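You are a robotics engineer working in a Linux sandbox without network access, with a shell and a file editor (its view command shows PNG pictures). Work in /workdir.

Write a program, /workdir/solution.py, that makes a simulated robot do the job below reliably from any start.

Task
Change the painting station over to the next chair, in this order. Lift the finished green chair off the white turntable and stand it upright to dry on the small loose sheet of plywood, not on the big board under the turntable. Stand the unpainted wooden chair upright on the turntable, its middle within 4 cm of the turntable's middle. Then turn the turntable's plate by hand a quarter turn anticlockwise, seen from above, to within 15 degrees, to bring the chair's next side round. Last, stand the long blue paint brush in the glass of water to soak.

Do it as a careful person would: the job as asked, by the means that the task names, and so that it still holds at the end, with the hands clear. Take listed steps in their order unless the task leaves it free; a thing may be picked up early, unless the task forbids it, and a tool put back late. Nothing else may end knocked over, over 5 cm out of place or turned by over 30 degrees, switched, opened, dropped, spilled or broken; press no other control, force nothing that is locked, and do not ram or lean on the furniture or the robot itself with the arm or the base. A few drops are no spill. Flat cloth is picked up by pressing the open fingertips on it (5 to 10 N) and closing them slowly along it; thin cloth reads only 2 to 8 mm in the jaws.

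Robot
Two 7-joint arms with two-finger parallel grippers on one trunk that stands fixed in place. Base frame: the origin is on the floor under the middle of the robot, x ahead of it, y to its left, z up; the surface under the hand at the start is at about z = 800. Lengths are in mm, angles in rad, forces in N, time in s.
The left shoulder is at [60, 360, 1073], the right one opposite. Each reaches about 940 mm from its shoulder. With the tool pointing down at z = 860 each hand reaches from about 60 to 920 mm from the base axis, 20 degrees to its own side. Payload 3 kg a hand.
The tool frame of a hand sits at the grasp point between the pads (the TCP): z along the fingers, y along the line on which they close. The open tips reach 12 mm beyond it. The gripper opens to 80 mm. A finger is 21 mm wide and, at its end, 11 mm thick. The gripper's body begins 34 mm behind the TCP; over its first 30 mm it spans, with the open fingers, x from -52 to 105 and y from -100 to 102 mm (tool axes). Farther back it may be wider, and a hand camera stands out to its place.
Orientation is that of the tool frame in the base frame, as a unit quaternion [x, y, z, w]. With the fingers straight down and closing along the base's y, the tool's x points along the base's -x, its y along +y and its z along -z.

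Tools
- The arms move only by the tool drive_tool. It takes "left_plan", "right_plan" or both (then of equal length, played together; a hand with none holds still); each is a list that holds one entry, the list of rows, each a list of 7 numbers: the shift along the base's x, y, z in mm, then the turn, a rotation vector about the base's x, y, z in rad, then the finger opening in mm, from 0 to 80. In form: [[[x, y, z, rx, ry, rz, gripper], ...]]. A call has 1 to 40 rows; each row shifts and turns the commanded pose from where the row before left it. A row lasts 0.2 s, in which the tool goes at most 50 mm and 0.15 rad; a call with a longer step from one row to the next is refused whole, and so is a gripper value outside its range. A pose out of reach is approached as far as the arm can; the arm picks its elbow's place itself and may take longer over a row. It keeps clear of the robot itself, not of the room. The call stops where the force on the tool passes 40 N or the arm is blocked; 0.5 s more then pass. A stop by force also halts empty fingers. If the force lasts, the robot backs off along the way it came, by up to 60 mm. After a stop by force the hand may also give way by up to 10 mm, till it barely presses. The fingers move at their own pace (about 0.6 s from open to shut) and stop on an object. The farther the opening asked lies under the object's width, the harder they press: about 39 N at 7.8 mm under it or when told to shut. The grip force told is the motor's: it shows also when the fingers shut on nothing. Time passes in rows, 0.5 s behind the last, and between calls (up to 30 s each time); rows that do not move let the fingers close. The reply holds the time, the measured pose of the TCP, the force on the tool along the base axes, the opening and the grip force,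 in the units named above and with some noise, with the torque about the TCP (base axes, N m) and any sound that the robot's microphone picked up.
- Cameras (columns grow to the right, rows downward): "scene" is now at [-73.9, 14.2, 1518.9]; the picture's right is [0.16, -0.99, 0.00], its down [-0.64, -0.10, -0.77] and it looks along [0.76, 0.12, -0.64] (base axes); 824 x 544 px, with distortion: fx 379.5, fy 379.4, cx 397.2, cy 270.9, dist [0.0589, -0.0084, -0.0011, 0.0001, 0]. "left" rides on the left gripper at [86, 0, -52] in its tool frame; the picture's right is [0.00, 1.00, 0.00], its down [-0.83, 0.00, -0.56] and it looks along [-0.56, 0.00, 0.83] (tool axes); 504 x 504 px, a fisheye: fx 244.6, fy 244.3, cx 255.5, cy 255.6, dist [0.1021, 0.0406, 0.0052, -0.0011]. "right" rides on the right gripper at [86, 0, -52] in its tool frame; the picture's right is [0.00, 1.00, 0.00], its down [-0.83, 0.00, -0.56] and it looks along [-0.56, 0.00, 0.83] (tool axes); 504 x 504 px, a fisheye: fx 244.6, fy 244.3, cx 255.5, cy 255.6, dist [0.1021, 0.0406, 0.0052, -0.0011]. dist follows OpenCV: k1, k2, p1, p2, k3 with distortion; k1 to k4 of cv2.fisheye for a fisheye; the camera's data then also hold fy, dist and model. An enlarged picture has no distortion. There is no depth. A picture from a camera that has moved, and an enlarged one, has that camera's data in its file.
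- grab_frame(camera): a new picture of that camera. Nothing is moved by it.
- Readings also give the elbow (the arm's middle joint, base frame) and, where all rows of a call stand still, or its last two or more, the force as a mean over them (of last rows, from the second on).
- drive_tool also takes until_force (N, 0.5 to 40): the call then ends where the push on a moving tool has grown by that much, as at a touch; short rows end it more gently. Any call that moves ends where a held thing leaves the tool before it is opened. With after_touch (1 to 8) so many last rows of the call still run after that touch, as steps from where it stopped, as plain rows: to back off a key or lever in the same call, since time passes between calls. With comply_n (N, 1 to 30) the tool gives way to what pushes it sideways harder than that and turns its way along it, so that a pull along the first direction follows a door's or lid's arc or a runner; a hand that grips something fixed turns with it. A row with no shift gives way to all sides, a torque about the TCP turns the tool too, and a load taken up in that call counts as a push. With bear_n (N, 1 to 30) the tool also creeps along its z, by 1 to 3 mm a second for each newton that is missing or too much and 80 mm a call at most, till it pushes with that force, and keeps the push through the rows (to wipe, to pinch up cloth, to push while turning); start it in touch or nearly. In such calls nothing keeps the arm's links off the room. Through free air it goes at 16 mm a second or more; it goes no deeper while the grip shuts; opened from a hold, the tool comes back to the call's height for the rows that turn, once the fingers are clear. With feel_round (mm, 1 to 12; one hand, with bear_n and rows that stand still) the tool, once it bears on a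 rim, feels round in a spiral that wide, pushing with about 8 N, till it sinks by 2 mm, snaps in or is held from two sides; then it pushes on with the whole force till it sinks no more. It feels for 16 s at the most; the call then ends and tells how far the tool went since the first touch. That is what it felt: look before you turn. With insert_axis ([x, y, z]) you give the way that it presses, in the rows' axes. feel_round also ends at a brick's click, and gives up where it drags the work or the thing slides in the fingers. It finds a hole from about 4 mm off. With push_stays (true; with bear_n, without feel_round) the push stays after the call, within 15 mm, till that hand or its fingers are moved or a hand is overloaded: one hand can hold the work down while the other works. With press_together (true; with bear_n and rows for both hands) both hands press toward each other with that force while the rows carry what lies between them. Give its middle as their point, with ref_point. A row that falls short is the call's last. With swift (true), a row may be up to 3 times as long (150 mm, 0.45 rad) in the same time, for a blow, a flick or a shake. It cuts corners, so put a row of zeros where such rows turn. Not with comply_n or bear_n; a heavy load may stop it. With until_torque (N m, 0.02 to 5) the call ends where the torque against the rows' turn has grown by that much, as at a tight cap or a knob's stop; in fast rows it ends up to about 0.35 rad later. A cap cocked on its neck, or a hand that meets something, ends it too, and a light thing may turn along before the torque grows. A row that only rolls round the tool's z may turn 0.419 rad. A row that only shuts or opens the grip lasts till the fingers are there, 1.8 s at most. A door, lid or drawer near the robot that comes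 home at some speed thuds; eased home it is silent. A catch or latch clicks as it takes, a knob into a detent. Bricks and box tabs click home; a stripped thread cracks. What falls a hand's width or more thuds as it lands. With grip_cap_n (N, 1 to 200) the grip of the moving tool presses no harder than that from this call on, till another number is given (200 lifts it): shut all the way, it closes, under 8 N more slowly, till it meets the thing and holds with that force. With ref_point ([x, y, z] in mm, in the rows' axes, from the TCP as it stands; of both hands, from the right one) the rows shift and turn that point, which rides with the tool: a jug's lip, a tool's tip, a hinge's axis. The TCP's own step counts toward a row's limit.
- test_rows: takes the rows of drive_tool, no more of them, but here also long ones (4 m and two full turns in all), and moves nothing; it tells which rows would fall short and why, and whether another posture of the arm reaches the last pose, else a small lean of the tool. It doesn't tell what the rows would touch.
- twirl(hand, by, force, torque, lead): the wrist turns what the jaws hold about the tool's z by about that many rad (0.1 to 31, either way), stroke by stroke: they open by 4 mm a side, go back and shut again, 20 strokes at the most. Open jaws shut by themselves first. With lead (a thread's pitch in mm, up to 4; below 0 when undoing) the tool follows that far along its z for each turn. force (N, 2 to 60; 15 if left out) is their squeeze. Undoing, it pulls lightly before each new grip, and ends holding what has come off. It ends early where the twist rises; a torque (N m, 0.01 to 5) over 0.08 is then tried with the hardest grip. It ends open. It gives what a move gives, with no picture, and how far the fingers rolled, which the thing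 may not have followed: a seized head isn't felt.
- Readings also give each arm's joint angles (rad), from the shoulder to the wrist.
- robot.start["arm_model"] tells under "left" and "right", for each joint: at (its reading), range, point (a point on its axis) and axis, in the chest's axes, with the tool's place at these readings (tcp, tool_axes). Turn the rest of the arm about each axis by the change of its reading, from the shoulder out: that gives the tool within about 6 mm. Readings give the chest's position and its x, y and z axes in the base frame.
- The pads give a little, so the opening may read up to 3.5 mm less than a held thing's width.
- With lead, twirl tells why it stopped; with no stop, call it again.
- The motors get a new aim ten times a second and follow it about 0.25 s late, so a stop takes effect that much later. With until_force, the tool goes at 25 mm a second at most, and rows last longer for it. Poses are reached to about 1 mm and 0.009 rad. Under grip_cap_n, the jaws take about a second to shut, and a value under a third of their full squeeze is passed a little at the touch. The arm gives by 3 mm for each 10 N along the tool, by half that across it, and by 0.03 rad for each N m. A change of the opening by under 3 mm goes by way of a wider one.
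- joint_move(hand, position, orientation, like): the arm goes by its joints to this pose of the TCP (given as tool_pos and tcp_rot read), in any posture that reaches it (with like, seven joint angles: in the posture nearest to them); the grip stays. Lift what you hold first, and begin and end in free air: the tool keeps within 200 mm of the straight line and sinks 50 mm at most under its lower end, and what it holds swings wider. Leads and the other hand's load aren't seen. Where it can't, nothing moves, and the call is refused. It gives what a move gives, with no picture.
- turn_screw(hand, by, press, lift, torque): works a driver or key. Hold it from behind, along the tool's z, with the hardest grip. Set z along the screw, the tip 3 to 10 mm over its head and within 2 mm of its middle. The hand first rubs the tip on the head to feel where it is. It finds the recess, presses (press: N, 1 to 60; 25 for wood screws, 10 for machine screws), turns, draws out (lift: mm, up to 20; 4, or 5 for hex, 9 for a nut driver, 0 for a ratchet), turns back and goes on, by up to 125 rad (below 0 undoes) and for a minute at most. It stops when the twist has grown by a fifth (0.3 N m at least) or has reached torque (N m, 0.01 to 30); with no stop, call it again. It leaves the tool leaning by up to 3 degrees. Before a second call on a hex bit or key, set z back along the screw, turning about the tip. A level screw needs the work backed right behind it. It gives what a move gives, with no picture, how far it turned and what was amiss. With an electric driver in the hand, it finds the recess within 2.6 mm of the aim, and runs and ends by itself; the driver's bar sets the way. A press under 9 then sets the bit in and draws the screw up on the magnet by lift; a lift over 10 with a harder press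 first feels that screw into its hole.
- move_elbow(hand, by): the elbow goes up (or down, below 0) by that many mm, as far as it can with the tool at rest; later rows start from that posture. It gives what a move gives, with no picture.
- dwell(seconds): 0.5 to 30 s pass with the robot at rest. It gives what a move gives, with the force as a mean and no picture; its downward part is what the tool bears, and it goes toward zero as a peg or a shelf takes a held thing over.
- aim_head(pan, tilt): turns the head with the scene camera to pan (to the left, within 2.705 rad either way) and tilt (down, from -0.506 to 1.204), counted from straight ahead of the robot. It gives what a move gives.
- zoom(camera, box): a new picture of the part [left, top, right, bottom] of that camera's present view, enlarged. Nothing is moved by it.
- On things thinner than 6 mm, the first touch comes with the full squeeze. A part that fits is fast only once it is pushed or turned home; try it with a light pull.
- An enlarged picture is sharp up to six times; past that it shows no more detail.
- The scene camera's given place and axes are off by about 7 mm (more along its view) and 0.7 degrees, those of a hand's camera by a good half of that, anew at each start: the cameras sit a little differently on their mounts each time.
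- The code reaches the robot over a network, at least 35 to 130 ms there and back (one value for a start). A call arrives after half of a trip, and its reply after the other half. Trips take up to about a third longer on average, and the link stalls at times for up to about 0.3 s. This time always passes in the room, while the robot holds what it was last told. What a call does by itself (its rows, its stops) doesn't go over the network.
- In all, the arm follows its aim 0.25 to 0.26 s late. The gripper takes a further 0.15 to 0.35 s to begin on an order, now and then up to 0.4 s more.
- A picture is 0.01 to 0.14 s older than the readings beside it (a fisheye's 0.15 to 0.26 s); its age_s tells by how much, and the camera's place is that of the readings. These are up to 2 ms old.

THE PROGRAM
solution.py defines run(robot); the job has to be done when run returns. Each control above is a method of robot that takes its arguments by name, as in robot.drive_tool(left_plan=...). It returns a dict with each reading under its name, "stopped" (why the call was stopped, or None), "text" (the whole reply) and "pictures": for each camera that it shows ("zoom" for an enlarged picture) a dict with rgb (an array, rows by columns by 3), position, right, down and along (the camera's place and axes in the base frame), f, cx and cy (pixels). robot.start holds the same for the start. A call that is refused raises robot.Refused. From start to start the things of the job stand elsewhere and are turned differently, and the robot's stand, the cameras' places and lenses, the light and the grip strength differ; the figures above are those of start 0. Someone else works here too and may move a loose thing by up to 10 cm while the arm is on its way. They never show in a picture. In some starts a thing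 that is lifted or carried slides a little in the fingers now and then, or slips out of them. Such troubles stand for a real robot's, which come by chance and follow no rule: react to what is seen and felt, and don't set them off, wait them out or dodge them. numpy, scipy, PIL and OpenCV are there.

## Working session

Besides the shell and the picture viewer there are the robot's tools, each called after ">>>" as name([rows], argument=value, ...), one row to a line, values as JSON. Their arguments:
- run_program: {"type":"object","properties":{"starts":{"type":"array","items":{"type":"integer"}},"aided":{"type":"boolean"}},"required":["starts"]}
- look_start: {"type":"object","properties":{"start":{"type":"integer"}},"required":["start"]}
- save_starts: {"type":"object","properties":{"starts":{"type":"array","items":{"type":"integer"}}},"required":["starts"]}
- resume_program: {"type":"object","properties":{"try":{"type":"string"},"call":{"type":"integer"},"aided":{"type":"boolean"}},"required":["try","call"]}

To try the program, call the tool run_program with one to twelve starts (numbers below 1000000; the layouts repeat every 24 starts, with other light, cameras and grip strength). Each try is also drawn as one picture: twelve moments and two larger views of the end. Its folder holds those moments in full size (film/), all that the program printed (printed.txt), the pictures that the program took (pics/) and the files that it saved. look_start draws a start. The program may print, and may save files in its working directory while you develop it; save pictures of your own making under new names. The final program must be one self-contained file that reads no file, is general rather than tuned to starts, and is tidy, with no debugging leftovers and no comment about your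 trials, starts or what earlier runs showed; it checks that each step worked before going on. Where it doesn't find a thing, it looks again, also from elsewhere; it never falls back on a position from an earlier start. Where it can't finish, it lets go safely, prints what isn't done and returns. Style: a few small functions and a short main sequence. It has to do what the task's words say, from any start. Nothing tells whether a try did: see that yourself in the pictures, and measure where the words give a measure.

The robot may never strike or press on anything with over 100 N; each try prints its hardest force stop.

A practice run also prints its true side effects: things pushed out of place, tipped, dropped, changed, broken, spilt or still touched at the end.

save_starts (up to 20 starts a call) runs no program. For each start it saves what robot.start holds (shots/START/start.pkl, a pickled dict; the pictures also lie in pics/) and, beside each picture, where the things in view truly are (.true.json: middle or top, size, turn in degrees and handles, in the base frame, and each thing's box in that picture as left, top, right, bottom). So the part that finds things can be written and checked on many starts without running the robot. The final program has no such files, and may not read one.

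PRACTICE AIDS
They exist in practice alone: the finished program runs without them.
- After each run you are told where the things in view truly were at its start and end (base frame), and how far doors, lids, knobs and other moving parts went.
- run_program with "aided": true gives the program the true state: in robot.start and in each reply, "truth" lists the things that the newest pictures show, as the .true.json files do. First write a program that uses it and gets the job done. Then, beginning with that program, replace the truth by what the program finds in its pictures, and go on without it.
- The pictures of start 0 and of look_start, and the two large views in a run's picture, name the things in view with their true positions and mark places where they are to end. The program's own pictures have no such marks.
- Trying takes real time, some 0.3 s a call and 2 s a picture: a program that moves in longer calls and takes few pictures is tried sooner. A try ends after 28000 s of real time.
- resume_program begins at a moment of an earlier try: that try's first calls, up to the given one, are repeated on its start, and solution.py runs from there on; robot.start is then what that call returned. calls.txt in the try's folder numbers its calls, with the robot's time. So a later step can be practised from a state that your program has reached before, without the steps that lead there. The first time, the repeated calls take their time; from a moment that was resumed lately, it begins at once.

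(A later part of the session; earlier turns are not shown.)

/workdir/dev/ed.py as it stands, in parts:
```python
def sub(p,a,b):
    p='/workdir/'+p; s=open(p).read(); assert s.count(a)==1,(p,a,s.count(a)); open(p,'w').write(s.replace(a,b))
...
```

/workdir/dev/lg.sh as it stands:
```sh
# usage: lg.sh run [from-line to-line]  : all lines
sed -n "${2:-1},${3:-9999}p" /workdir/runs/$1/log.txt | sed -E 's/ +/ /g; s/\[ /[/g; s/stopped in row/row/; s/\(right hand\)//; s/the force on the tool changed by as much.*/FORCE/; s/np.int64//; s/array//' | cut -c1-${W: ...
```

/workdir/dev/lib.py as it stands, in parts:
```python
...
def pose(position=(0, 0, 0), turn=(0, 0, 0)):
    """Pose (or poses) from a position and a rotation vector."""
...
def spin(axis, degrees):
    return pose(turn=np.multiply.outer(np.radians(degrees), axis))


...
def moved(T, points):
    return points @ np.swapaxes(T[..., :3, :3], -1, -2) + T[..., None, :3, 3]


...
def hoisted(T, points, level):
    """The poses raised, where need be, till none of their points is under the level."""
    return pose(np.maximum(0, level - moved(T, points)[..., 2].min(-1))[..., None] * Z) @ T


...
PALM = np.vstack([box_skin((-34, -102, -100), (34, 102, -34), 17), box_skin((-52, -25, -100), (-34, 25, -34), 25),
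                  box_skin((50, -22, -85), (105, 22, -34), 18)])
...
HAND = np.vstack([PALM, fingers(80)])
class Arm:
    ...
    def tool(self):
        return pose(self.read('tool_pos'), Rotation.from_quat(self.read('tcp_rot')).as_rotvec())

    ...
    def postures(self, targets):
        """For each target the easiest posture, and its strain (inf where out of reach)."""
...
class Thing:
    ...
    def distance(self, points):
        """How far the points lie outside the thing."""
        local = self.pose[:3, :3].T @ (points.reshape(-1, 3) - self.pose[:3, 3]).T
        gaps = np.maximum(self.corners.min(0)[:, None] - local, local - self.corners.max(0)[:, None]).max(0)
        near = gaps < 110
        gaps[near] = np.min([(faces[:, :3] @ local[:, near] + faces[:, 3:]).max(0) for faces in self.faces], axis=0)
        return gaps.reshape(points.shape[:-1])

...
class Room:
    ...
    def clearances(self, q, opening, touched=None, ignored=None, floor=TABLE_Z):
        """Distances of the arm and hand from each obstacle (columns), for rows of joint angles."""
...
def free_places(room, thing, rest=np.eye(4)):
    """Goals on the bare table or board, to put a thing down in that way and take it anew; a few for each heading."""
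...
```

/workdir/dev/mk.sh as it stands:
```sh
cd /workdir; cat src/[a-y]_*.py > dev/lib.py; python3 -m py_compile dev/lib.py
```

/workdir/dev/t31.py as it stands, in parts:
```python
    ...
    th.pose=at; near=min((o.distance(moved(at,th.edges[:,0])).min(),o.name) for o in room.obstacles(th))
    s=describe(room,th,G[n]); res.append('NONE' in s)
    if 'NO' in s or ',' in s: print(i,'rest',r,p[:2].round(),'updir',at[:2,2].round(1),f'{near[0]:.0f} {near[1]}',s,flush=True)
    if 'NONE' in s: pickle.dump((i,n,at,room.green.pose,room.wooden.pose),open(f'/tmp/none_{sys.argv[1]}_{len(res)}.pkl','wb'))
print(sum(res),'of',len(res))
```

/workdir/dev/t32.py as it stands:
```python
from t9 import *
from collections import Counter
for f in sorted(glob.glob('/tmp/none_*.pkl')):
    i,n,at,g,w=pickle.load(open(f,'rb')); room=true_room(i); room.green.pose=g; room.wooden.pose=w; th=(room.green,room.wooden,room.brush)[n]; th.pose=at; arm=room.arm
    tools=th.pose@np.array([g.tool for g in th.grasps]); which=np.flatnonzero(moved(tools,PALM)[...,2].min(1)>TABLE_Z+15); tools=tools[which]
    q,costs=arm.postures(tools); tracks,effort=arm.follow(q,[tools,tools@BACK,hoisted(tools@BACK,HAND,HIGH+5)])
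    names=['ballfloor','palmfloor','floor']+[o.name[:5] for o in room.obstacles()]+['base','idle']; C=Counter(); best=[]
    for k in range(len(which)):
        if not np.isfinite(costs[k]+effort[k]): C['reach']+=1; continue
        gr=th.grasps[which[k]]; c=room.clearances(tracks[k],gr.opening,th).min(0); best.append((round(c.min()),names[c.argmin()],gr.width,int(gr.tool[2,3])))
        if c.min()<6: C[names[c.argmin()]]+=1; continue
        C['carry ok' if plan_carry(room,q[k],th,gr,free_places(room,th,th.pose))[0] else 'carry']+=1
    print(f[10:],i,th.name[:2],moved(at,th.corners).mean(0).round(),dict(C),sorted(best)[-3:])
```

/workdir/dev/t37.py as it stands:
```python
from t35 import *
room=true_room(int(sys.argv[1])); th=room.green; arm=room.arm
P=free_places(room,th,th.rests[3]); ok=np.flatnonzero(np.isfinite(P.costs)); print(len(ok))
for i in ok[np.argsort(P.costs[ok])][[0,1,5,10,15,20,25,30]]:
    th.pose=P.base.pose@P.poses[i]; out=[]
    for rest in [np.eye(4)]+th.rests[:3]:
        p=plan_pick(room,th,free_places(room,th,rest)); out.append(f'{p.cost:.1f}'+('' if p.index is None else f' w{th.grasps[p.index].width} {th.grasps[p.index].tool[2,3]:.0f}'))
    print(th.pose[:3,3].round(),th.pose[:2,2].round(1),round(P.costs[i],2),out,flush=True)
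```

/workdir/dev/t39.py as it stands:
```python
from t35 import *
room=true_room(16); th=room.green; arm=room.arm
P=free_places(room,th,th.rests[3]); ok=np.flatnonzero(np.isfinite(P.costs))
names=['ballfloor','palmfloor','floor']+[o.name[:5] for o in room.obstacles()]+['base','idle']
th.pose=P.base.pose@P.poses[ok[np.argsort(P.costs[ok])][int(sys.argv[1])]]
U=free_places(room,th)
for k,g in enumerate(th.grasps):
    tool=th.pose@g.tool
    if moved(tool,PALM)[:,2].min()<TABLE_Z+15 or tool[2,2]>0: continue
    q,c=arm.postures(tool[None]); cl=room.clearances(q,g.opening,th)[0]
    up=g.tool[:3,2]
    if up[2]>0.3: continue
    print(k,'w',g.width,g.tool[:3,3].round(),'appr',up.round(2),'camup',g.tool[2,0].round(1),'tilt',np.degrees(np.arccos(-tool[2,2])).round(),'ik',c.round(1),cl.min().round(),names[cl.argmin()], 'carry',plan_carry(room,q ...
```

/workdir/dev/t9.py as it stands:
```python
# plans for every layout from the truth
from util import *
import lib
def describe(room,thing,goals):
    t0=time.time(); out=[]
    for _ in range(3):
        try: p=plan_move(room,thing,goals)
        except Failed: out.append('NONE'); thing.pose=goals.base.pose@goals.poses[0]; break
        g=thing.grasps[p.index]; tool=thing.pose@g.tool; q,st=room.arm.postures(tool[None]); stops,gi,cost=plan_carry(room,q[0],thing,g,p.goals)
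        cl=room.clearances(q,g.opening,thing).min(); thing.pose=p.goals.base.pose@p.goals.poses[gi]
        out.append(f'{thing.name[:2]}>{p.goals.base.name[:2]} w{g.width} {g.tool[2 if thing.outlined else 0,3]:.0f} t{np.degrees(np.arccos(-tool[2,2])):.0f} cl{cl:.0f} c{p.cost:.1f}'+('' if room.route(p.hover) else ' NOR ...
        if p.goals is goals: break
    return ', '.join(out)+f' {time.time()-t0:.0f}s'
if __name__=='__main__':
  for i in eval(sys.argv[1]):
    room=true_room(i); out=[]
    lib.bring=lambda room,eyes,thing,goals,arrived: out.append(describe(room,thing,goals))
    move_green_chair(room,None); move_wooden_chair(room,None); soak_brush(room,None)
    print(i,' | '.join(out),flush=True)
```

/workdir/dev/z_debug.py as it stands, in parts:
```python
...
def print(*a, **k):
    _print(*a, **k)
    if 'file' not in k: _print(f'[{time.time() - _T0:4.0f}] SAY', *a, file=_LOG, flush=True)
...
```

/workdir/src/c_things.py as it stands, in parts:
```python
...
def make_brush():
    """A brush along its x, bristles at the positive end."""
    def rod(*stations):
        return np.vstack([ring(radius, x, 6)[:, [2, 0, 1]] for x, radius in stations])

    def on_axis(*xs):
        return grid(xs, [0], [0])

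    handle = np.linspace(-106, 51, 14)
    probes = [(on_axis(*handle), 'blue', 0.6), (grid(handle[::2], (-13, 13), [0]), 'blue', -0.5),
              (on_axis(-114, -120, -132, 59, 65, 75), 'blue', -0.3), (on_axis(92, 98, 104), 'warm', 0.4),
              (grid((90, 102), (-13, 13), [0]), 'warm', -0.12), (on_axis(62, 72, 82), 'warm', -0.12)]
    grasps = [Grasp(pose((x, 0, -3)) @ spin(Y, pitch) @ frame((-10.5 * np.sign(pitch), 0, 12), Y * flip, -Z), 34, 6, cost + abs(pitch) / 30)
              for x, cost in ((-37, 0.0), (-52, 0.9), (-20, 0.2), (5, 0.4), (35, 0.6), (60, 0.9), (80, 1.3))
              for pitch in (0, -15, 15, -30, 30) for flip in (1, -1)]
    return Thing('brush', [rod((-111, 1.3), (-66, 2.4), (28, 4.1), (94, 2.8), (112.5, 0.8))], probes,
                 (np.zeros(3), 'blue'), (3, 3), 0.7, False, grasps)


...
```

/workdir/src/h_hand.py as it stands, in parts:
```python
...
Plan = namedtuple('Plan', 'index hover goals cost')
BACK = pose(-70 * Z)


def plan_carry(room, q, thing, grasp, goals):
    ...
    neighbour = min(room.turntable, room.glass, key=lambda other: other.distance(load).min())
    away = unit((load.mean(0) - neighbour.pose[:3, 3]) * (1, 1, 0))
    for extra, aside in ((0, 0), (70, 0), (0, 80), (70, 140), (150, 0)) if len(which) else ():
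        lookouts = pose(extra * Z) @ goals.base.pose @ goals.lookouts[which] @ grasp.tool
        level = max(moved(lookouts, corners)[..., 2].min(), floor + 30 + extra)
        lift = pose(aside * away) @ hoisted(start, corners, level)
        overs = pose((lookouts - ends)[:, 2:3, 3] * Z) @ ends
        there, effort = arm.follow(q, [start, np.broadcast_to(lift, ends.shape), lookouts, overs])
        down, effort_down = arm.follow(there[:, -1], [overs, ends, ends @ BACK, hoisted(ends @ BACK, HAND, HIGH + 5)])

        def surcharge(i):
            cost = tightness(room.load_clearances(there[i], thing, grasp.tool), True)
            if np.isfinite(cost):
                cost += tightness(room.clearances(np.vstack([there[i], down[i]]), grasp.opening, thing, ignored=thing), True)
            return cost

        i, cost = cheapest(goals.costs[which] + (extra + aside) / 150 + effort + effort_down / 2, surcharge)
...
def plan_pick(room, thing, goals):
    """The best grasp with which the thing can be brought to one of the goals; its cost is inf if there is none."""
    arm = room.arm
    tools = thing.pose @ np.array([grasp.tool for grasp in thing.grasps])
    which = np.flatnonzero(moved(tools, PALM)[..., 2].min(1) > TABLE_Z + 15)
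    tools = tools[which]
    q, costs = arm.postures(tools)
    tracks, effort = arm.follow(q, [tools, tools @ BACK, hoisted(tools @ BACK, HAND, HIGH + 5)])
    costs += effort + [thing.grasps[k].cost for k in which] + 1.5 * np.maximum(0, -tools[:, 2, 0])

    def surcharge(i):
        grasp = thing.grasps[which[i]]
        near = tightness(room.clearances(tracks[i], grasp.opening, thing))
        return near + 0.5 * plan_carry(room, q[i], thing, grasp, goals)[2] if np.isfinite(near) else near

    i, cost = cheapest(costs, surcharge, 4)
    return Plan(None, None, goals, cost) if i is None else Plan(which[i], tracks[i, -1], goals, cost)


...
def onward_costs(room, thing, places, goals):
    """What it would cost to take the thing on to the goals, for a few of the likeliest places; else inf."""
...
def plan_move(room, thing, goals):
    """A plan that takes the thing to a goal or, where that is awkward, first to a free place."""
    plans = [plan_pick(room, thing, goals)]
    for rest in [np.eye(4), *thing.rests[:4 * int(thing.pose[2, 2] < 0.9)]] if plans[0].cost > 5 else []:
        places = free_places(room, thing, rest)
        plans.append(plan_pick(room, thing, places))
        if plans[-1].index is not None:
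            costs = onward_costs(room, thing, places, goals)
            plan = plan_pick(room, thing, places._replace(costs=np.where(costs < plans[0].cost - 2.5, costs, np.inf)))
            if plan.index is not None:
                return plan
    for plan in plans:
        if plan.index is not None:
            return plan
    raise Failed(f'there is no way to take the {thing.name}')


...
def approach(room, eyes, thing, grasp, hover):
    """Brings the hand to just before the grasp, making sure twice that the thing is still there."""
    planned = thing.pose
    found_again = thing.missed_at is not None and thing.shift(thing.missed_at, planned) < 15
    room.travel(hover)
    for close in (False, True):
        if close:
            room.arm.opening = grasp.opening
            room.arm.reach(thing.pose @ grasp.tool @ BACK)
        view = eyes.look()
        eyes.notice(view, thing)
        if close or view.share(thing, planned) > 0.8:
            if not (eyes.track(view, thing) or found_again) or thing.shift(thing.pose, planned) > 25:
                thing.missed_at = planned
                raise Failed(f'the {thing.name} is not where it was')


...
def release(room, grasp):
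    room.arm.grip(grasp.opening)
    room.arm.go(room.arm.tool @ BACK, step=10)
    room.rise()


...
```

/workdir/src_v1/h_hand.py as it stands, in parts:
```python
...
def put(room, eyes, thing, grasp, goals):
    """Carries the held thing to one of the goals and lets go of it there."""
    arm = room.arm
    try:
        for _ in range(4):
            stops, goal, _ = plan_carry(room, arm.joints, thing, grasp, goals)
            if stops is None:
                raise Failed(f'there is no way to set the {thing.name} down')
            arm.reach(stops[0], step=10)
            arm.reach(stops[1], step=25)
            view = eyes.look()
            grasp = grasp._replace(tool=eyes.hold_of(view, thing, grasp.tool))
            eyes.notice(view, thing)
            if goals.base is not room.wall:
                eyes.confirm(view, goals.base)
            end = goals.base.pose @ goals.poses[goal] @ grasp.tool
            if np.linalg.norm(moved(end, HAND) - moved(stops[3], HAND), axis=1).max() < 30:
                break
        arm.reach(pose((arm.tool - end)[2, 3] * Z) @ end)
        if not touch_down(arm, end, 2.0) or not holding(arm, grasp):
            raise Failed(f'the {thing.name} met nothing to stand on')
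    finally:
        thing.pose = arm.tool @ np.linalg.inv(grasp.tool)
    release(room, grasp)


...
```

```bash
cd /workdir/dev; cat >> t39.py <<'E'
g=th.grasps[177]
for name,rest in (('up',np.eye(4)),('fwd12',spin(X,-12))):
  U=free_places(room,th,rest); ok=np.flatnonzero(np.isfinite(U.costs)); ends=U.base.pose@U.poses[ok]@g.tool
  print(moved(ends,PALM)[...,2].min(), U.base.distance(moved(ends,PALM)).min())
  q,s=arm.postures(ends); f=np.isfinite(s); print(f.sum(),'of',len(ok))
  for j in np.flatnonzero(f): 
    c=room.clearances(q[j][None],80,th,ignored=th)[0]; print(ends[j,:3,3].round(),ends[j,:3,2].round(1),round(s[j],1),c.min().round(),c.argmin(),q[j].round(1))
E
sed -i 's/^for k,g in enumerate(th.grasps):/for k,g in []:/' t39.py; OMP_NUM_THREADS=1 timeout 250 python t39.py 0
```

```text
823.5529375370721 11.552937537048571
25 of 56
[ 364. -287.  941.] [0.  1.  0.2] 0.2 0.0 3 [-0.2  0.3 -0.2  2.7  1.2  1.9 -3. ]
[ 364. -227.  941.] [0.  1.  0.2] 0.3 -1.0 6 [-0.2  0.2 -0.1  2.7  1.3  1.8 -3. ]
[ 382. -219.  941.] [-0.7  0.7  0.2] 0.1 -36.0 6 [-0.1  0.5 -0.   2.2  0.8  2.  -2.8]
[ 390. -201.  941.] [-1.   0.   0.2] 0.0 5.0 6 [ 0.2  0.7  0.   1.8  0.3  2.3 -2.9]
[ 382. -183.  941.] [-0.7 -0.7  0.2] 0.0 14.0 1 [ 0.5  0.8  0.1  1.7 -0.2  2.4 -3.2]
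[ 364. -175.  941.] [ 0.  -1.   0.2] 0.2 14.0 1 [ 0.7  0.6  0.3  2.1 -0.8  2.2 -3.4]
[ 346. -183.  941.] [ 0.7 -0.7  0.2] 0.3 14.0 1 [ 1.   0.3  0.2  2.6 -1.2  1.9 -3.3]
[ 338. -201.  941.] [1.  0.  0.2] 3.6 -66.0 0 [-0.4 -1.6  2.6  2.8  2.  -0.5  0.6]
[ 382. -159.  941.] [-0.7  0.7  0.2] 0.1 -36.0 6 [ 0.1  0.5  0.   2.2  0.9  2.  -2.8]
[ 390. -141.  941.] [-1.   0.   0.2] 0.0 14.0 1 [ 0.3  0.8  0.   1.7  0.5  2.3 -2.8]
[ 382. -123.  941.] [-0.7 -0.7  0.2] 0.0 14.0 1 [ 0.6  0.9  0.1  1.5 -0.2  2.5 -3.2]
[ 364. -115.  941.] [ 0.  -1.   0.2] 0.3 14.0 1 [ 0.8  0.7  0.3  1.9 -0.7  2.3 -3.4]
[ 346. -123.  941.] [ 0.7 -0.7  0.2] 0.4 14.0 1 [ 1.1  0.4  0.2  2.4 -1.2  1.9 -3.4]
[ 442. -219.  941.] [-0.7  0.7  0.2] 0.1 -26.0 6 [-0.1  0.6  0.   2.   0.8  2.1 -2.8]
[ 664. -227.  953.] [0.  1.  0.2] 0.2 -4.0 8 [-0.2  0.7  0.   1.8  1.5  1.8 -2.5]
[ 646. -219.  953.] [0.7 0.7 0.2] 0.4 -27.0 6 [-0.   0.4  0.   2.4  2.4  1.4 -2.9]
[ 646. -159.  953.] [0.7 0.7 0.2] 0.5 -27.0 6 [ 0.   0.4  0.1  2.3  2.5  1.4 -2.9]
[664.  13. 941.] [0.  1.  0.2] 0.3 14.0 1 [ 0.1  0.8  0.2  1.7  1.8  1.4 -2.6]
[646.  21. 941.] [0.7 0.7 0.2] 1.4 14.0 1 [ 0.2  0.6  0.3  2.1  2.8  1.2 -3.1]
[664.  73. 941.] [0.  1.  0.2] 0.3 14.0 1 [ 0.2  0.8  0.2  1.6  1.8  1.4 -2.5]
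[ 724. -227.  953.] [0.  1.  0.2] 0.2 -39.0 8 [-0.2  0.9  0.   1.6  1.6  1.8 -2.4]
[ 724. -175.  953.] [ 0.  -1.   0.2] 1.5 25.0 1 [ 0.7  1.4 -0.2  0.7 -1.3  2.1  2. ]
[ 706. -219.  953.] [0.7 0.7 0.2] 0.4 -27.0 6 [-0.1  0.5  0.1  2.2  2.3  1.4 -2.8]
[ 724. -167.  953.] [0.  1.  0.2] 0.2 -9.0 8 [-0.2  0.9  0.2  1.6  1.6  1.6 -2.4]
[ 706. -159.  953.] [0.7 0.7 0.2] 0.5 -27.0 6 [-0.   0.5  0.2  2.1  2.4  1.3 -2.9]
851.3190861773253 39.31908617727397
29 of 56
[ 364. -274.  954.] [ 0.   1.  -0.1] 0.3 10.0 3 [-0.3  0.  -0.1  2.8  1.2  1.7 -2.8]
[ 373. -270.  954.] [-0.7  0.7 -0.1] 0.0 11.0 6 [-0.1  0.3 -0.   2.3  0.7  1.9 -2.8]
[ 364. -214.  954.] [ 0.   1.  -0.1] 0.5 31.0 6 [-0.1  0.  -0.1  2.8  1.4  1.6 -2.8]
[ 373. -210.  954.] [-0.7  0.7 -0.1] 0.1 17.0 6 [-0.   0.3 -0.   2.3  0.8  1.9 -2.8]
[ 377. -201.  954.] [-1.   0.  -0.1] 0.0 32.0 6 [ 0.3  0.5  0.   1.9  0.3  2.2 -2.9]
[ 373. -192.  954.] [-0.7 -0.7 -0.1] 0.0 41.0 1 [ 0.5  0.6  0.1  1.9 -0.2  2.2 -3.2]
[ 364. -188.  954.] [ 0.  -1.  -0.1] 0.4 41.0 1 [ 0.7  0.4  0.2  2.2 -0.7  2.  -3.4]
[ 355. -192.  954.] [ 0.7 -0.7 -0.1] 0.7 41.0 1 [ 1.   0.1  0.1  2.7 -1.2  1.7 -3.5]
[ 351. -201.  954.] [ 1.   0.  -0.1] 3.0 -13.0 9 [-0.2 -1.7  2.4  2.9  2.6 -0.1 -0.2]
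[ 373. -150.  954.] [-0.7  0.7 -0.1] 0.1 17.0 6 [ 0.1  0.3  0.   2.3  0.9  1.8 -2.8]
[ 377. -141.  954.] [-1.   0.  -0.1] 0.0 41.0 1 [ 0.3  0.6  0.   1.9  0.4  2.2 -2.9]
[ 373. -132.  954.] [-0.7 -0.7 -0.1] 0.0 41.0 1 [ 0.6  0.7  0.1  1.7 -0.1  2.3 -3.2]
[ 364. -128.  954.] [ 0.  -1.  -0.1] 0.4 41.0 1 [ 0.8  0.5  0.3  2.  -0.7  2.1 -3.4]
[ 355. -132.  954.] [ 0.7 -0.7 -0.1] 0.7 41.0 1 [ 1.1  0.2  0.2  2.5 -1.2  1.7 -3.5]
[ 664. -214.  966.] [ 0.   1.  -0.1] 0.2 31.0 8 [-0.2  0.6  0.1  1.9  1.4  1.6 -2.5]
[ 673. -210.  966.] [-0.7  0.7 -0.1] 0.2 -22.0 8 [-0.1  1.2  0.2  0.8  0.9  2.2 -2.2]
[ 655. -192.  966.] [ 0.7 -0.7 -0.1] 1.3 53.0 1 [-1.3 -1.6  1.7  2.2 -0.1  0.4  1.8]
[ 655. -210.  966.] [ 0.7  0.7 -0.1] 0.4 29.0 6 [ 0.1  0.3  0.   2.3  2.3  1.1 -2.8]
[ 655. -132.  966.] [ 0.7 -0.7 -0.1] 1.2 53.0 1 [-1.3 -1.6  1.7  2.1 -0.   0.5  1.8]
[ 655. -150.  966.] [ 0.7  0.7 -0.1] 0.5 29.0 6 [ 0.2  0.3  0.   2.3  2.5  1.1 -2.8]
[664.  26. 954.] [ 0.   1.  -0.1] 0.2 41.0 1 [ 0.2  0.7  0.2  1.7  1.7  1.3 -2.5]
[655.  30. 954.] [ 0.7  0.7 -0.1] 1.6 41.0 1 [ 0.4  0.5  0.2  2.   2.8  0.9 -3. ]
[664.  86. 954.] [ 0.   1.  -0.1] 0.3 41.0 1 [ 0.3  0.7  0.2  1.6  1.8  1.2 -2.4]
[ 724. -214.  966.] [ 0.   1.  -0.1] 0.2 -24.0 8 [-0.2  0.7  0.1  1.6  1.4  1.6 -2.4]
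[ 715. -192.  966.] [ 0.7 -0.7 -0.1] 1.4 34.0 4 [-1.5 -1.6  1.7  2.   0.   0.4  1.7]
[ 715. -210.  966.] [ 0.7  0.7 -0.1] 0.4 31.0 6 [ 0.   0.4  0.   2.1  2.3  1.1 -2.7]
[ 724. -154.  966.] [ 0.   1.  -0.1] 0.2 1.0 8 [-0.1  0.7  0.1  1.6  1.5  1.5 -2.4]
[ 715. -132.  966.] [ 0.7 -0.7 -0.1] 1.4 36.0 4 [-1.5 -1.6  1.7  1.9  0.   0.6  1.7]
[ 715. -150.  966.] [ 0.7  0.7 -0.1] 0.5 31.0 6 [ 0.1  0.4  0.1  2.1  2.4  1.  -2.8]
```

```bash
cd /workdir/dev; python - <<'E'
from ed import *
sub('src/h_hand.py','''BACK = pose(-70 * Z)

''','''

def backed(tool):
    """The tool drawn back from a grasp, though never downward."""
    return hoisted(tool @ pose(-70 * Z), np.zeros((1, 3)), tool[..., 2, 3])

''')
sub('src/h_hand.py','ends @ BACK, hoisted(ends @ BACK, HAND','backed(ends), hoisted(backed(ends), HAND')
sub('src/h_hand.py','tools @ BACK, hoisted(tools @ BACK, HAND','backed(tools), hoisted(backed(tools), HAND')
sub('src/h_hand.py','thing.pose @ grasp.tool @ BACK','backed(thing.pose @ grasp.tool)')
sub('src/h_hand.py','room.arm.tool @ BACK','backed(room.arm.tool)')
E
echo 'BACK=pose(-70*Z)' >> util.py; sh mk.sh;  OMP_NUM_THREADS=1 timeout 500 python t37.py 16
```

```text
31
[313. -90. 877.] [ 0.5 -0.5] 1.68 ['5.2 w67 141', 'inf', 'inf', 'inf']
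[ 415. -192.  877.] [-0.5  0.5] 1.69 ['4.6 w67 141', 'inf', 'inf', 'inf']
[ 673. -252.  889.] [0.5 0.5] 1.77 ['inf', 'inf', 'inf', 'inf']
[ 497. -201.  877.] [-0.8  0. ] 2.03 ['inf', 'inf', 'inf', 'inf']
[ 351. -201.  877.] [0.8 0. ] 2.16 ['inf', 'inf', 'inf', 'inf']
[ 364. -334.  877.] [0.  0.8] 2.33 ['4.6 w67 141', 'inf', 'inf', 'inf']
[ 415. -210.  877.] [-0.5 -0.5] 2.38 ['inf', 'inf', 'inf', 'inf']
[ 673. -210.  889.] [ 0.5 -0.5] 2.54 ['inf', 'inf', 'inf', 'inf']
```

```bash
cd /workdir; for d in runs/0*; do [ -f $d/log.txt ] && echo $d $(grep -E 'search .* chair' $d/log.txt | grep -oE 'search [a-z]+|TRUE.*tilt [0-9]+' | grep -oE 'tilt [0-9]+$' | awk '$2>5{print $2}' | uniq | tr '\n' ' '); done | awk 'NF>1'; cat dev/slips.py | head -30
```

```text
runs/009_start0 85
runs/009_start5 81
runs/010_start30 92 89
runs/011_start30 89 92
runs/011_start70 85
import glob,re,sys
for f in sorted(sum([glob.glob(f'/workdir/runs/{p}*/log.txt') for p in sys.argv[1:]],[])):
    out=[];cur=None
    for l in open(f):
        m=re.search(r'PLAN (\w+).* to (\w+).*\), (\d+), array\(\[(.*?)\]\), .z., \[.*, (.*)\]',l)
        if m: cur=[m[1][:2],m[2][:2],'w'+m[3]+('seat' if '63.' in m[4] else ''),m[5]]; t0=None
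        m=re.search(r' t ([\d.]+) ',l)
        if m: t=float(m[1])
        if 'pick ok' in l: t0=t
        if 'hold ' in l and cur:
            s=float(re.search(r'shift ([\d.]+)',l)[1])
            if s>10: cur.append(f'slide{s:.0f}')
        if ('put ok' in l or 'put RAISED' in l) and cur and t0: out.append(' '.join(cur)+(' ok' if 'ok' in l.split('put')[1][:4] else f' SLIP@{t-t0:.0f}s' if 'left the tool' in l or 'slipped' in l else ' FAIL')); cur=None
    print(f.split('/')[3],' | '.join(out))
```

```bash
cd /workdir/dev; python - <<'E'
from ed import *
sub('src/h_hand.py','''            costs = onward_costs(room, thing, places, goals)
''','''            face_down = rest[2, 2] < -0.5
            costs = onward_costs(room, thing, places, free_places(room, thing) if face_down else goals)
''')
sub('dev/t9.py','for _ in range(3):','for _ in range(4):')
sub('dev/t31.py',"res.append('NONE' in s)","res.append('NONE' in s or s.count(',')>2)")
sub('dev/t31.py',"if 'NONE' in s: pickle","if res[-1]: pickle")
sub('dev/t31.py',"<500","<1500")
E
sh mk.sh; rm /tmp/none_*; (OMP_NUM_THREADS=1 python t31.py 5 01 > /tmp/a0.txt 2>&1 &  OMP_NUM_THREADS=1 python t31.py 6 0112 > /tmp/a1.txt 2>&1; wait); cat /tmp/a0.txt /tmp/a1.txt
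```

```text
Still running in the background as job /tmp/bash_jobs.1000/cd265e0803bb (pid 1614).
```

```bash
cd /workdir/dev; W=170 sh lg.sh 011_start51 | grep -n -E 'PLAN|SAY|RAISED|ok$' | tail -22
```

```text
26:[177] PLAN green chair to plywood sheet ((33), 8, ([-28. , -36.8, 140.5]), 'z', [0.52, -0.02, -0.86])
37:[218] pick ok
52:[271] put ok
59:[281] SAY Done: stand the green chair on the plywood sheet
60:[283] PLAN wooden chair to turntable ((101), 8, ([-28. , -34.9, 128.2]), 'z', [-0.3, -0.92, -0.26])
70:[311] pick ok
84:[352] put ok
90:[364] SAY Done: stand the wooden chair on the turntable
99:[404] drag_plate ok
104:[414] SAY Done: turn the plate a quarter turn
105:[458] PLAN brush to board ((48), 6, ([31.9, 0. , 12.6]), 'z', [-0.3, 0.4, -0.87])
120:[515] pick ok
121:[517] put RAISED Failed('there is no way to set the brush down')
122:[517] SAY Trying again: there is no way to set the brush down
133:[560] put ok
139:[573] PLAN brush to glass ((4), 6, ([-44. , 0. , 11.3]), 'z', [-0.26, 0.01, -0.97])
151:[608] pick ok
164:[671] put ok
173:[681] SAY Done: stand the brush in the glass
```

```bash
cd /workdir/dev; W=190 sh lg.sh 011_start51 104 175
```

```text
[414] SAY Done: turn the plate a quarter turn
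[458] PLAN brush to board ((48), 6, ([31.9, 0. , 12.6]), 'z', [-0.3, 0.4, -0.87])
[483] #83 joint r t 244.2 [704. -367.4 1120.8] F [-0.7 0.2 1. ] w 79.4 
[485] #84 joint r t 246.1 [536.7 -386.9 1098.1] F [-0.9 0.7 1. ] w 79.4 
[487] #85 joint r t 248.1 [377.7 -334.3 1086. ] F [0. 0.5 -0.5] w 79.4 
[490] #87 VIEW 16 q [-0.04, -0.5, -0.09, 2.52, 0.33, 1.5, 0.73]
[491] track plywood sheet True 0.86 [434.4 101.9 800. ] yaw 157.5 tilt 0.0 TRUE [434.0, 94.0, 804.0] yaw -22.0 tilt 0
[491] track glass True 1.12 [420.1 -102.9 800. ] yaw 0.0 tilt 0.0 TRUE [422.0, -104.0, 846.0] yaw -120.0 tilt 0
[492] track brush True 1.00 [337.3 -278.4 803.6] yaw -53.9 tilt 0.0 TRUE [340.0, -281.0, 805.0] yaw -55.0 tilt 0
[496] #88 drive r t 253.6 [376. -332.1 877.5] F [0.3 -0.4 0.9] w 34.2 
[499] #90 VIEW 17 q [0.0, -0.1, -0.09, 2.75, 0.49, 0.91, 0.47]
[500] track brush True 1.00 [336.1 -278.1 803.6] yaw -54.5 tilt 0.0 TRUE [340.0, -281.0, 805.0] yaw -55.0 tilt 0
[506] #91 drive r t 259.1 [355.9 -304.1 824.5] F [0.3 -0.1 -0.8] w 34.2 {'until_force': 3} 
[511] #92 drive r t 263.1 [354.8 -304.3 815.7] F [0.3 0.1 0.1] w 34.2 {'until_force': 2.2} row 17 : FORCE
[512] #93 drive r t 263.8 [354.7 -304.5 816.8] F [0. 0.1 0.3] w 34.2 
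[515] #94 drive r t 266.0 [354.7 -304.4 816.8] F [0.7 -0.2 -0.4] w 8.2 
[515] pick ok
[517] put RAISED Failed('there is no way to set the brush down')
[517] SAY Trying again: there is no way to set the brush down
[523] #95 drive r t 270.2 [355.1 -303.4 876.9] F [0.3 -1.2 -0.1] w 8.1 
[528] #96 drive r t 273.1 [469.9 -382.7 877. ] F [0.2 0.6 0.2] w 8.1 
[533] #98 VIEW 18 q [0.02, 0.21, -0.06, 2.31, -0.02, 1.14, -0.04]
[535] #99 drive r t 275.4 [469.7 -383.5 876.9] F [0.4 -0.7 0.5] w 8.1 
[539] #100 drive r t 277.8 [470. -381.9 844.5] F [0.8 0.1 0.5] w 8.1 {'until_force': 3} 
[546] #101 drive r t 282.9 [470.4 -382.1 819.5] F [-0.3 0. 1.2] w 8.2 {'until_force': 2.2} row 22 : FORCE
[551] #103 VIEW 19 q [0.02, 0.34, -0.06, 2.31, -0.02, 1.01, -0.03]
[554] #104 drive r t 286.5 [470.4 -382.1 819.5] F [0.8 0. 0. ] w 33.8 
[556] #105 drive r t 288.4 [504.9 -381.8 880.9] F [-0.5 -0.1 0.1] w 33.8 
[560] #106 drive r t 290.6 [505.5 -380.8 1086.3] F [-0.1 -0.8 0.3] w 33.8 
[560] put ok
[562] #107 drive r t 293.1 [505.5 -380.9 1086.2] F [0.3 0.4 1. ] w 79.8 
[565] #108 joint r t 295.0 [512. -220.4 1112.5] F [0.4 -0.1 -0.3] w 79.8 
[568] #110 VIEW 20 q [0.26, 0.08, 0.16, 1.84, -0.27, 1.76, 0.54]
[569] search brush 150 0.91 [439.5 -383.3 803.6] yaw -1.3 tilt 0.0 TRUE [443.0, -382.0, 805.0] yaw -1.0 tilt 0
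[570] track glass True 1.31 [419.6 -104.1 800. ] yaw 0.0 tilt 0.0 TRUE [422.0, -104.0, 846.0] yaw -120.0 tilt 0
[573] PLAN brush to glass ((4), 6, ([-44. , 0. , 11.3]), 'z', [-0.26, 0.01, -0.97])
[580] #111 joint r t 302.8 [413.2 -382.6 1084.1] F [0.7 0.7 -0.2] w 79.8 
[584] #113 VIEW 21 q [-0.08, -0.44, 0.02, 2.45, -0.0, 1.4, -0.04]
[585] track glass True 1.04 [419.9 -104.7 800. ] yaw 0.0 tilt 0.0 TRUE [422.0, -104.0, 846.0] yaw -120.0 tilt 0
[585] track brush True 0.98 [440.7 -383. 803.6] yaw -0.8 tilt 0.0 TRUE [443.0, -382.0, 805.0] yaw -1.0 tilt 0
[590] #114 drive r t 307.9 [414.4 -383.6 883.9] F [0.5 0.6 -0.5] w 34.0 
[593] #116 VIEW 22 q [-0.08, -0.08, 0.02, 2.69, -0.01, 0.8, -0.04]
[594] track brush True 1.00 [442.6 -382.2 803.6] yaw -0.9 tilt 0.0 TRUE [443.0, -382.0, 805.0] yaw -1.0 tilt 0
[599] #117 drive r t 313.5 [398.4 -381.2 822.8] F [0.2 0. -1.2] w 34.0 {'until_force': 3} 
[604] #118 drive r t 317.2 [398.4 -381.1 814.5] F [-0.1 0.5 -0.5] w 34.0 {'until_force': 2.2} row 15 : FORCE
[605] #119 drive r t 318.0 [398.4 -381.2 815.5] F [-0.1 0. -0.2] w 34.0 
[608] #120 drive r t 320.1 [398.3 -381.2 815.4] F [0.4 -0.4 0.6] w 5.1 
[608] pick ok
[616] #121 drive r t 324.3 [398.6 -381. 959.3] F [0.8 0.5 0.3] w 5.1 
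[624] #122 drive r t 328.6 [380.8 -212.8 1097.7] F [-0.4 0.2 0.6] w 5.1 
[628] #124 VIEW 23 q [-0.04, 0.09, 0.0, 2.23, 0.81, 2.16, 0.56]
[628] track green chair True 0.89 [427.7 91.6 894. ] yaw -37.5 tilt 0.0 TRUE [429.0, 88.0, 894.0] yaw -37.0 tilt 0
[629] track glass True 0.40 [419.2 -102.2 800. ] yaw 0.0 tilt 0.0 TRUE [422.0, -104.0, 846.0] yaw -120.0 tilt 0
[635] #125 drive r t 333.1 [398.4 -85.6 1097.8] F [0.6 0.3 0. ] w 5.1 
[646] #126 drive r t 339.3 [399. -85.8 988.4] F [-0.1 -0.6 -1.3] w 5.1 {'until_force': 3} 
[657] #127 drive r t 344.2 [398.9 -85.7 964.2] F [-0.1 0. 0.5] w 5.1 {'until_force': 2.2} row 22 : FORCE
[662] #129 VIEW 24 q [0.12, 0.42, 0.13, 2.14, 0.96, 1.83, 0.49]
[666] #130 drive r t 347.9 [398.8 -85.7 964.3] F [0.3 0.5 0.5] w 34.4 
[668] #131 drive r t 349.8 [452.1 -129.5 968.5] F [0.2 0.6 -0.2] w 34.4 
[671] #132 drive r t 351.8 [452.8 -130.1 1119.9] F [-0.3 -0.4 0.5] w 34.4 
[671] put ok
[673] #133 drive r t 354.3 [452.7 -130. 1120. ] F [-0.6 -0.6 0.3] w 79.6 
[674] #134 joint r t 355.9 [522.8 -147.4 1156.1] F [-0.4 0.2 -0.8] w 79.6 
[676] #135 joint r t 356.8 [552.8 -176.3 1095.9] F [0.2 0. -0.6] w 79.6 
[679] #137 VIEW 25 q [0.08, 0.32, 0.08, 1.62, 0.49, 1.87, 0.66]
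[680] search brush 150 0.88 [392.6 -77.8 901.1] yaw -43.6 tilt 56.0 TRUE [395.0, -78.0, 901.0] yaw -43.0 tilt 53
[681] track plywood sheet True 0.96 [430.9 96.4 800. ] yaw 157.3 tilt 0.0 TRUE [434.0, 94.0, 804.0] yaw -22.0 tilt 0
[681] track glass True 1.16 [419.3 -104.2 800. ] yaw 0.0 tilt 0.0 TRUE [422.0, -104.0, 846.0] yaw -120.0 tilt 0
[681] track green chair True 0.87 [426.8 90.8 894. ] yaw -38.0 tilt 0.0 TRUE [429.0, 88.0, 894.0] yaw -37.0 tilt 0
[681] SAY Done: stand the brush in the glass
[681] END
```

```bash
cat /tmp/a0.txt /tmp/a1.txt | cut -c1-210
```

```text
7 rest 2 [ 761. -414.] updir [ 0.4 -0.9] 6 turntable wo>bo w10 28 t9 cl19 c4.9, wo>tu w67 63 t6 cl22 c2.9 18s
4 rest 3 [ 777. -468.] updir [ 0.3 -0.7] 15 wall wo>bo w10 28 t6 cl10 c6.4, wo>tu w67 127 t30 cl16 c4.4 34s
16 rest 3 [ 727. -242.] updir [-0.2 -0.7] 58 turntable gr>bo w10 28 t24 cl20 c5.0, gr>pl w67 127 t30 cl16 c2.7 50s
11 rest 3 [ 619. -184.] updir [ 0.  -0.8] 53 wooden chair gr>bo w10 28 t24 cl20 c4.8, gr>pl w67 127 t30 cl16 c3.0 22s
6 rest 3 [ 647. -349.] updir [-0.1 -0.8] 87 wall wo>bo w10 28 t6 cl10 c5.4, wo>tu w67 129 t15 cl12 c4.0 27s
21 rest 2 [632.  82.] updir [0.7 0.8] 102 other things gr>bo w67 63 t6 cl22 c3.1, gr>pl w67 63 t66 cl20 c2.3 58s
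9 rest 2 [ 660. -421.] updir [0.2 1. ] 16 wall wo>bo w67 63 t6 cl22 c4.5, wo>tu w67 63 t6 cl22 c2.8 31s
8 rest 2 [ 547. -445.] updir [-1.   0.1] 12 brush wo>bo w9 65 t60 cl8 c4.7, wo>tu w8 127 t0 cl28 c1.4 29s
8 rest 3 [ 596. -406.] updir [ 0.2 -0.8] 28 wall wo>bo w10 28 t6 cl10 c5.4, wo>tu w67 129 t15 cl12 c3.8 32s
12 rest 1 [ 655. -472.] updir [ 0.8 -0.6] 12 wall wo>bo w10 28 t45 cl7 c7.3, wo>tu w8 127 t0 cl28 c1.3 23s
22 rest 3 [674. -83.] updir [ 0.8 -0.2] 110 other things gr>bo w67 100 t15 cl8 c5.8, gr>pl w67 127 t30 cl20 c2.8 72s
10 rest 2 [ 606. -766.] updir [1.  0.3] 40 other things gr>bo w9 65 t60 cl8 c4.2, gr>pl w8 127 t0 cl28 c1.0 73s
15 rest 2 [ 694. -434.] updir [-1.  -0.1] 21 turntable wo>bo w9 65 t16 cl17 c4.5, wo>tu w67 63 t6 cl22 c2.9 22s
19 rest 2 [ 797. -115.] updir [1.  0.3] 64 other things gr>bo w67 63 t9 cl7 c4.1, gr>pl w67 63 t66 cl20 c2.3 35s
16 rest 3 [ 679. -420.] updir [-0.4 -0.7] 35 turntable wo>bo w10 28 t6 cl10 c5.7, wo>tu w67 129 t15 cl12 c3.4 49s
22 rest 3 [390. 181.] updir [0.5 0.6] 76 other things gr>bo w10 28 t24 cl20 c5.5, gr>pl w67 127 t30 cl20 c2.8 59s
22 rest 2 [ 841. -115.] updir [-0.5  0.9] 15 turntable gr>bo w9 65 t31 cl10 c6.0, gr>pl w8 127 t0 cl28 c1.0 38s
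1 rest 1 [ 644. -454.] updir [ 0.8 -0.6] 30 wall wo>bo w10 28 t15 cl13 c4.4, wo>tu w8 127 t0 cl28 c1.3 15s
1 rest 1 [ 764. -394.] updir [ 0.1 -1. ] 9 turntable wo>bo w9 65 t0 cl17 c3.6, wo>tu w8 127 t0 cl28 c1.3 16s
14 rest 2 [ 684. -342.] updir [-0.1  1. ] 16 turntable wo>bo w9 65 t6 cl27 c4.1, wo>tu w67 63 t6 cl22 c3.3 15s
16 rest 3 [ 717. -462.] updir [0.4 0.7] 10 wall NONE 5s
0 rest 2 [538. 183.] updir [0.6 0.8] 18 other things gr>bo w9 65 t60 cl8 c4.4, gr>pl w8 127 t0 cl28 c1.0 23s
8 rest 0 [ 798. -103.] updir [ 0.6 -0.8] 11 other things gr>bo w8 128 t15 cl13 c3.2, gr>pl w8 127 t0 cl28 c1.0 38s
14 rest 3 [ 660. -318.] updir [ 0.6 -0.5] 28 turntable wo>bo w10 28 t24 cl20 c5.2, wo>tu w67 127 t30 cl16 c4.2 27s
22 rest 3 [ 783. -184.] updir [-0.3 -0.7] 23 turntable gr>bo w10 28 t6 cl10 c6.3, gr>pl w67 127 t30 cl20 c2.8 56s
15 rest 2 [ 704. -428.] updir [0.3 0.9] 6 wall wo>bo w67 63 t21 cl19 c6.8, wo>tu w8 144 t17 cl10 c1.6 20s
6 rest 2 [ 842. -175.] updir [-1.  -0.3] 9 turntable gr>bo w10 28 t21 cl18 c4.5, gr>pl w67 63 t66 cl20 c2.4 41s
14 rest 2 [718.   5.] updir [0.1 1. ] 18 other things gr>bo w67 63 t6 cl22 c5.0, gr>pl w67 63 t21 cl19 c4.3 141s
14 rest 3 [ 670. -377.] updir [ 0.1 -0.8] 32 turntable wo>bo w10 28 t6 cl10 c5.9, wo>tu w67 127 t30 cl16 c4.2 36s
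1 rest 3 [ 608. -425.] updir [ 0.7 -0.3] 33 wall wo>bo w10 28 t6 cl10 c5.6, wo>tu w67 129 t15 cl12 c4.0 35s
17 rest 0 [ 710. -504.] updir [-0.9 -0.5] 21 turntable NONE 4s
4 rest 1 [ 782. -487.] updir [ 0.5 -0.9] 25 wall wo>bo w10 28 t45 cl10 c5.0, wo>tu w8 127 t0 cl28 c2.2 25s
17 rest 3 [ 705. -356.] updir [ 0.  -0.8] 45 turntable wo>bo w10 28 t6 cl10 c5.1, wo>tu w67 129 t15 cl12 c3.9 35s
9 rest 3 [ 646. -255.] updir [0.7 0.4] 38 turntable wo>bo w10 28 t24 cl20 c4.7, wo>tu w67 127 t30 cl16 c4.2 39s
14 rest 3 [373. 142.] updir [0.4 0.6] 68 other things gr>bo w67 100 t30 cl17 c4.9, gr>pl w67 127 t30 cl16 c3.7 36s
2 of 89
2 rest 0 [ 403. -312.] updir [0. 0.] 27 glass br>bo w6 80 t0 cl28 c3.3, br>gl w6 -37 t0 cl37 c1.0 17s
6 rest 0 [ 746. -352.] updir [-0.2  1. ] 20 turntable wo>bo w9 65 t0 cl17 c3.5, wo>tu w8 127 t0 cl28 c1.6 41s
4 rest 3 [ 737. -418.] updir [0.5 0.6] 38 turntable wo>bo w10 28 t24 cl20 c5.3, wo>tu w67 127 t30 cl16 c3.6 37s
7 rest 2 [ 429. -306.] updir [0. 0.] 31 glass br>bo w6 80 t0 cl26 c4.7, br>gl w6 -37 t0 cl37 c1.1 15s
14 rest 3 [674.  11.] updir [0.3 0.7] 37 other things gr>bo w10 28 t6 cl10 c6.0, gr>pl w67 127 t30 cl16 c3.7 23s
7 rest 3 [ 422. -118.] updir [0. 0.] 14 glass br>bo w6 -37 t0 cl27 c2.1, br>gl w6 -37 t0 cl37 c1.1 16s
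1 rest 2 [ 637. -453.] updir [-0.9  0.4] 6 wall NONE 3s
15 rest 2 [ 699. -410.] updir [0.9 0.5] 46 wall wo>bo w9 65 t60 cl8 c5.1, wo>tu w8 127 t0 cl28 c1.3 19s
22 rest 2 [ 732. -272.] updir [0.6 0.8] 27 turntable wo>bo w9 65 t6 cl27 c3.9, wo>tu w67 63 t6 cl22 c2.9 34s
17 rest 3 [439. 212.] updir [ 0.  -0.8] 53 other things gr>bo w67 100 t15 cl8 c5.8, gr>pl w67 141 t30 cl13 c4.9 34s
19 rest 3 [655.   9.] updir [-0.   0.8] 94 glass gr>bo w10 28 t24 cl20 c5.0, gr>pl w67 127 t30 cl16 c4.0 39s
16 rest 2 [ 575. -424.] updir [0.5 0.9] 37 glass wo>bo w9 65 t16 cl17 c4.1, wo>tu w67 63 t6 cl22 c2.8 39s
10 rest 2 [ 260. -651.] updir [0. 0.] 20 glass br>bo w6 -45 t15 cl9 c6.7, br>gl w6 -37 t0 cl37 c2.1 15s
21 rest 3 [ 760. -401.] updir [ 0.5 -0.6] 35 wall wo>bo w10 28 t6 cl10 c5.8, wo>tu w67 129 t15 cl12 c4.0 35s
12 rest 2 [ 711. -421.] updir [0.3 1. ] 14 wall wo>bo w9 65 t60 cl7 c10.5, wo>tu w8 127 t0 cl28 c1.4 42s
16 rest 3 [ 722. -372.] updir [-0.  -0.8] 30 turntable wo>bo w10 28 t6 cl10 c5.5, wo>tu w67 129 t15 cl12 c3.4 59s
17 rest 0 [ 538. -452.] updir [ 1. -0.] 30 brush wo>bo w9 65 t0 cl27 c2.7, wo>tu w8 127 t0 cl28 c1.4 28s
13 rest 2 [ 769. -130.] updir [0.9 0.4] 37 other things gr>bo w9 65 t60 cl8 c4.5, gr>pl w8 127 t0 cl28 c1.0 54s
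12 rest 2 [374. 337.] updir [ 1.  -0.1] 64 other things gr>bo w9 65 t60 cl8 c5.0, gr>pl w8 127 t0 cl28 c1.2 30s
3 rest 0 [ 730. -469.] updir [0.9 0.4] 7 wall wo>bo w9 65 t30 cl8 c6.9, wo>tu w8 128 t15 cl18 c2.3 29s
23 rest 0 [ 308. -465.] updir [0. 0.] 16 wall NONE 0s
1 rest 2 [ 709. -395.] updir [0.5 0.8] 41 turntable wo>bo w9 65 t60 cl8 c5.5, wo>tu w8 127 t0 cl28 c1.3 17s
1 rest 2 [ 710. -439.] updir [ 0.9 -0.4] 23 wall wo>bo w10 28 t9 cl19 c5.1, wo>tu w67 63 t6 cl22 c3.1 18s
19 rest 1 [ 540. -144.] updir [0. 0.] 24 glass NONE 1s
7 rest 3 [ 685. -411.] updir [-0.3 -0.7] 22 wall wo>bo w10 28 t6 cl10 c5.9, wo>tu w67 129 t15 cl12 c3.9 30s
0 rest 3 [ 793. -403.] updir [0.  0.8] 15 turntable NONE 3s
1 rest 3 [ 627. -435.] updir [0.7 0.4] 12 wall wo>bo w67 100 t30 cl6 c6.2, wo>tu w67 127 t30 cl16 c4.3 17s
23 rest 3 [ 701. -317.] updir [ 0.1 -0.8] 39 turntable wo>bo w10 28 t24 cl20 c4.7, wo>tu w67 129 t15 cl12 c3.9 29s
18 rest 2 [ 669. -424.] updir [-0.9 -0.4] 15 turntable NONE 15s
12 rest 2 [710. -77.] updir [0.8 0.6] 68 other things gr>bo w9 65 t60 cl8 c3.5, gr>pl w8 127 t0 cl28 c1.2 44s
18 rest 3 [ 675. -337.] updir [0.5 0.6] 19 turntable wo>bo w10 28 t24 cl18 c6.4, wo>tu w67 127 t30 cl16 c4.6 26s
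9 rest 3 [ 571. -413.] updir [ 0.1 -0.8] 22 wall wo>bo w10 28 t6 cl10 c5.7, wo>tu w67 127 t30 cl16 c4.6 32s
14 rest 0 [806. -49.] updir [-0.7  0.7] 10 other things gr>bo w9 65 t15 cl17 c5.1, gr>pl w8 127 t0 cl28 c1.9 38s
10 rest 2 [ 280. -583.] updir [0. 0.] 22 glass NONE 0s
17 rest 2 [ 722. -474.] updir [-0.8 -0.6] 14 turntable NONE 19s
15 rest 1 [ 743. -345.] updir [ 0. -1.] 20 turntable wo>bo w9 65 t15 cl17 c3.2, wo>tu w8 127 t0 cl28 c1.3 21s
7 rest 2 [ 723. -424.] updir [ 0.3 -1. ] 13 wall wo>bo w10 28 t9 cl19 c4.6, wo>tu w67 63 t6 cl22 c2.9 32s
10 rest 1 [ 342. -563.] updir [0. 0.] 30 glass NONE 1s
8 rest 3 [530.  48.] updir [0.1 0.8] 110 glass gr>bo w67 100 t30 cl17 c4.1, gr>pl w67 127 t30 cl16 c2.8 32s
11 rest 2 [ 339. -274.] updir [0. 0.] 110 glass br>bo w6 53 t15 cl24 c3.6, br>gl w6 -37 t0 cl37 c1.1 23s
10 rest 2 [ 242. -670.] updir [0. 0.] 35 glass br>bo w6 80 t0 cl35 c3.9, br>gl w6 -30 t15 cl24 c2.2 21s
12 rest 2 [ 670. -413.] updir [-0.8 -0.5] 35 turntable wo>bo w9 65 t60 cl8 c5.5, wo>tu w8 127 t0 cl28 c1.7 34s
8 of 141
```

```bash
cd /workdir/dev; python - <<'E'
from ed import *
sub('src/c_things.py','(-52, 0.9), ','(-52, 0.9), (-76, 1.8), ')
E
sh mk.sh; OMP_NUM_THREADS=1 timeout 500 python t32.py
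```

```text
5_63.pkl 16 wo [ 717. -462.  837.] {'wall': 6, 'reach': 2, 'turnt': 23, 'carry': 3, 'woode': 3} [(11, 'woode', 10, 28), (12, 'wall', 10, 28), (20, 'woode', 10, 28)]
5_83.pkl 17 wo [ 710. -504.  834.] {'wall': 27, 'reach': 22, 'turnt': 3} [(-7, 'turnt', 9, 65), (-5, 'turnt', 9, 65), (4, 'turnt', 10, 28)]
6_102.pkl 10 br [ 280. -583.  804.] {'reach': 38, 'glass': 25, 'carry': 1} [(-4, 'glass', 6, 11), (-3, 'glass', 6, 12), (8, 'glass', 6, 12)]
6_103.pkl 17 wo [ 722. -474.  840.] {'wall': 26, 'woode': 2, 'reach': 27, 'turnt': 1, 'carry': 9} [(15, 'wall', 10, 28), (17, 'woode', 9, 65), (19, 'woode', 10, 28)]
6_119.pkl 10 br [ 342. -563.  804.] {'reach': 32, 'glass': 32} [(-7, 'glass', 6, 12), (-4, 'glass', 6, 11), (-4, 'glass', 6, 11)]
6_23.pkl 1 wo [ 637. -453.  840.] {'wall': 51, 'woode': 1, 'reach': 11, 'turnt': 2} [(-2, 'wall', 67, 141), (3, 'woode', 9, 65), (5, 'turnt', 9, 65)]
6_61.pkl 23 br [ 308. -465.  804.] {'reach': 50, 'wall': 14} [(-36, 'wall', 6, 12), (-30, 'wall', 6, 11), (-26, 'wall', 6, 9)]
6_66.pkl 19 br [ 540. -144.  804.] {'glass': 42, 'reach': 17, 'carry ok': 2, 'wall': 3} [(3, 'glass', 6, 11), (9, 'glass', 6, 9), (11, 'palmfloor', 6, 11)]
6_77.pkl 0 wo [ 793. -403.  837.] {'wall': 7, 'turnt': 28, 'carry': 1, 'reach': 1} [(3, 'wall', 10, 28), (4, 'wall', 10, 28), (18, 'turnt', 10, 28)]
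6_83.pkl 18 wo [ 669. -424.  840.] {'wall': 33, 'turnt': 4, 'reach': 18, 'carry': 8, 'woode': 2} [(17, 'woode', 9, 65), (19, 'woode', 10, 28), (19, 'woode', 10, 28)]
```

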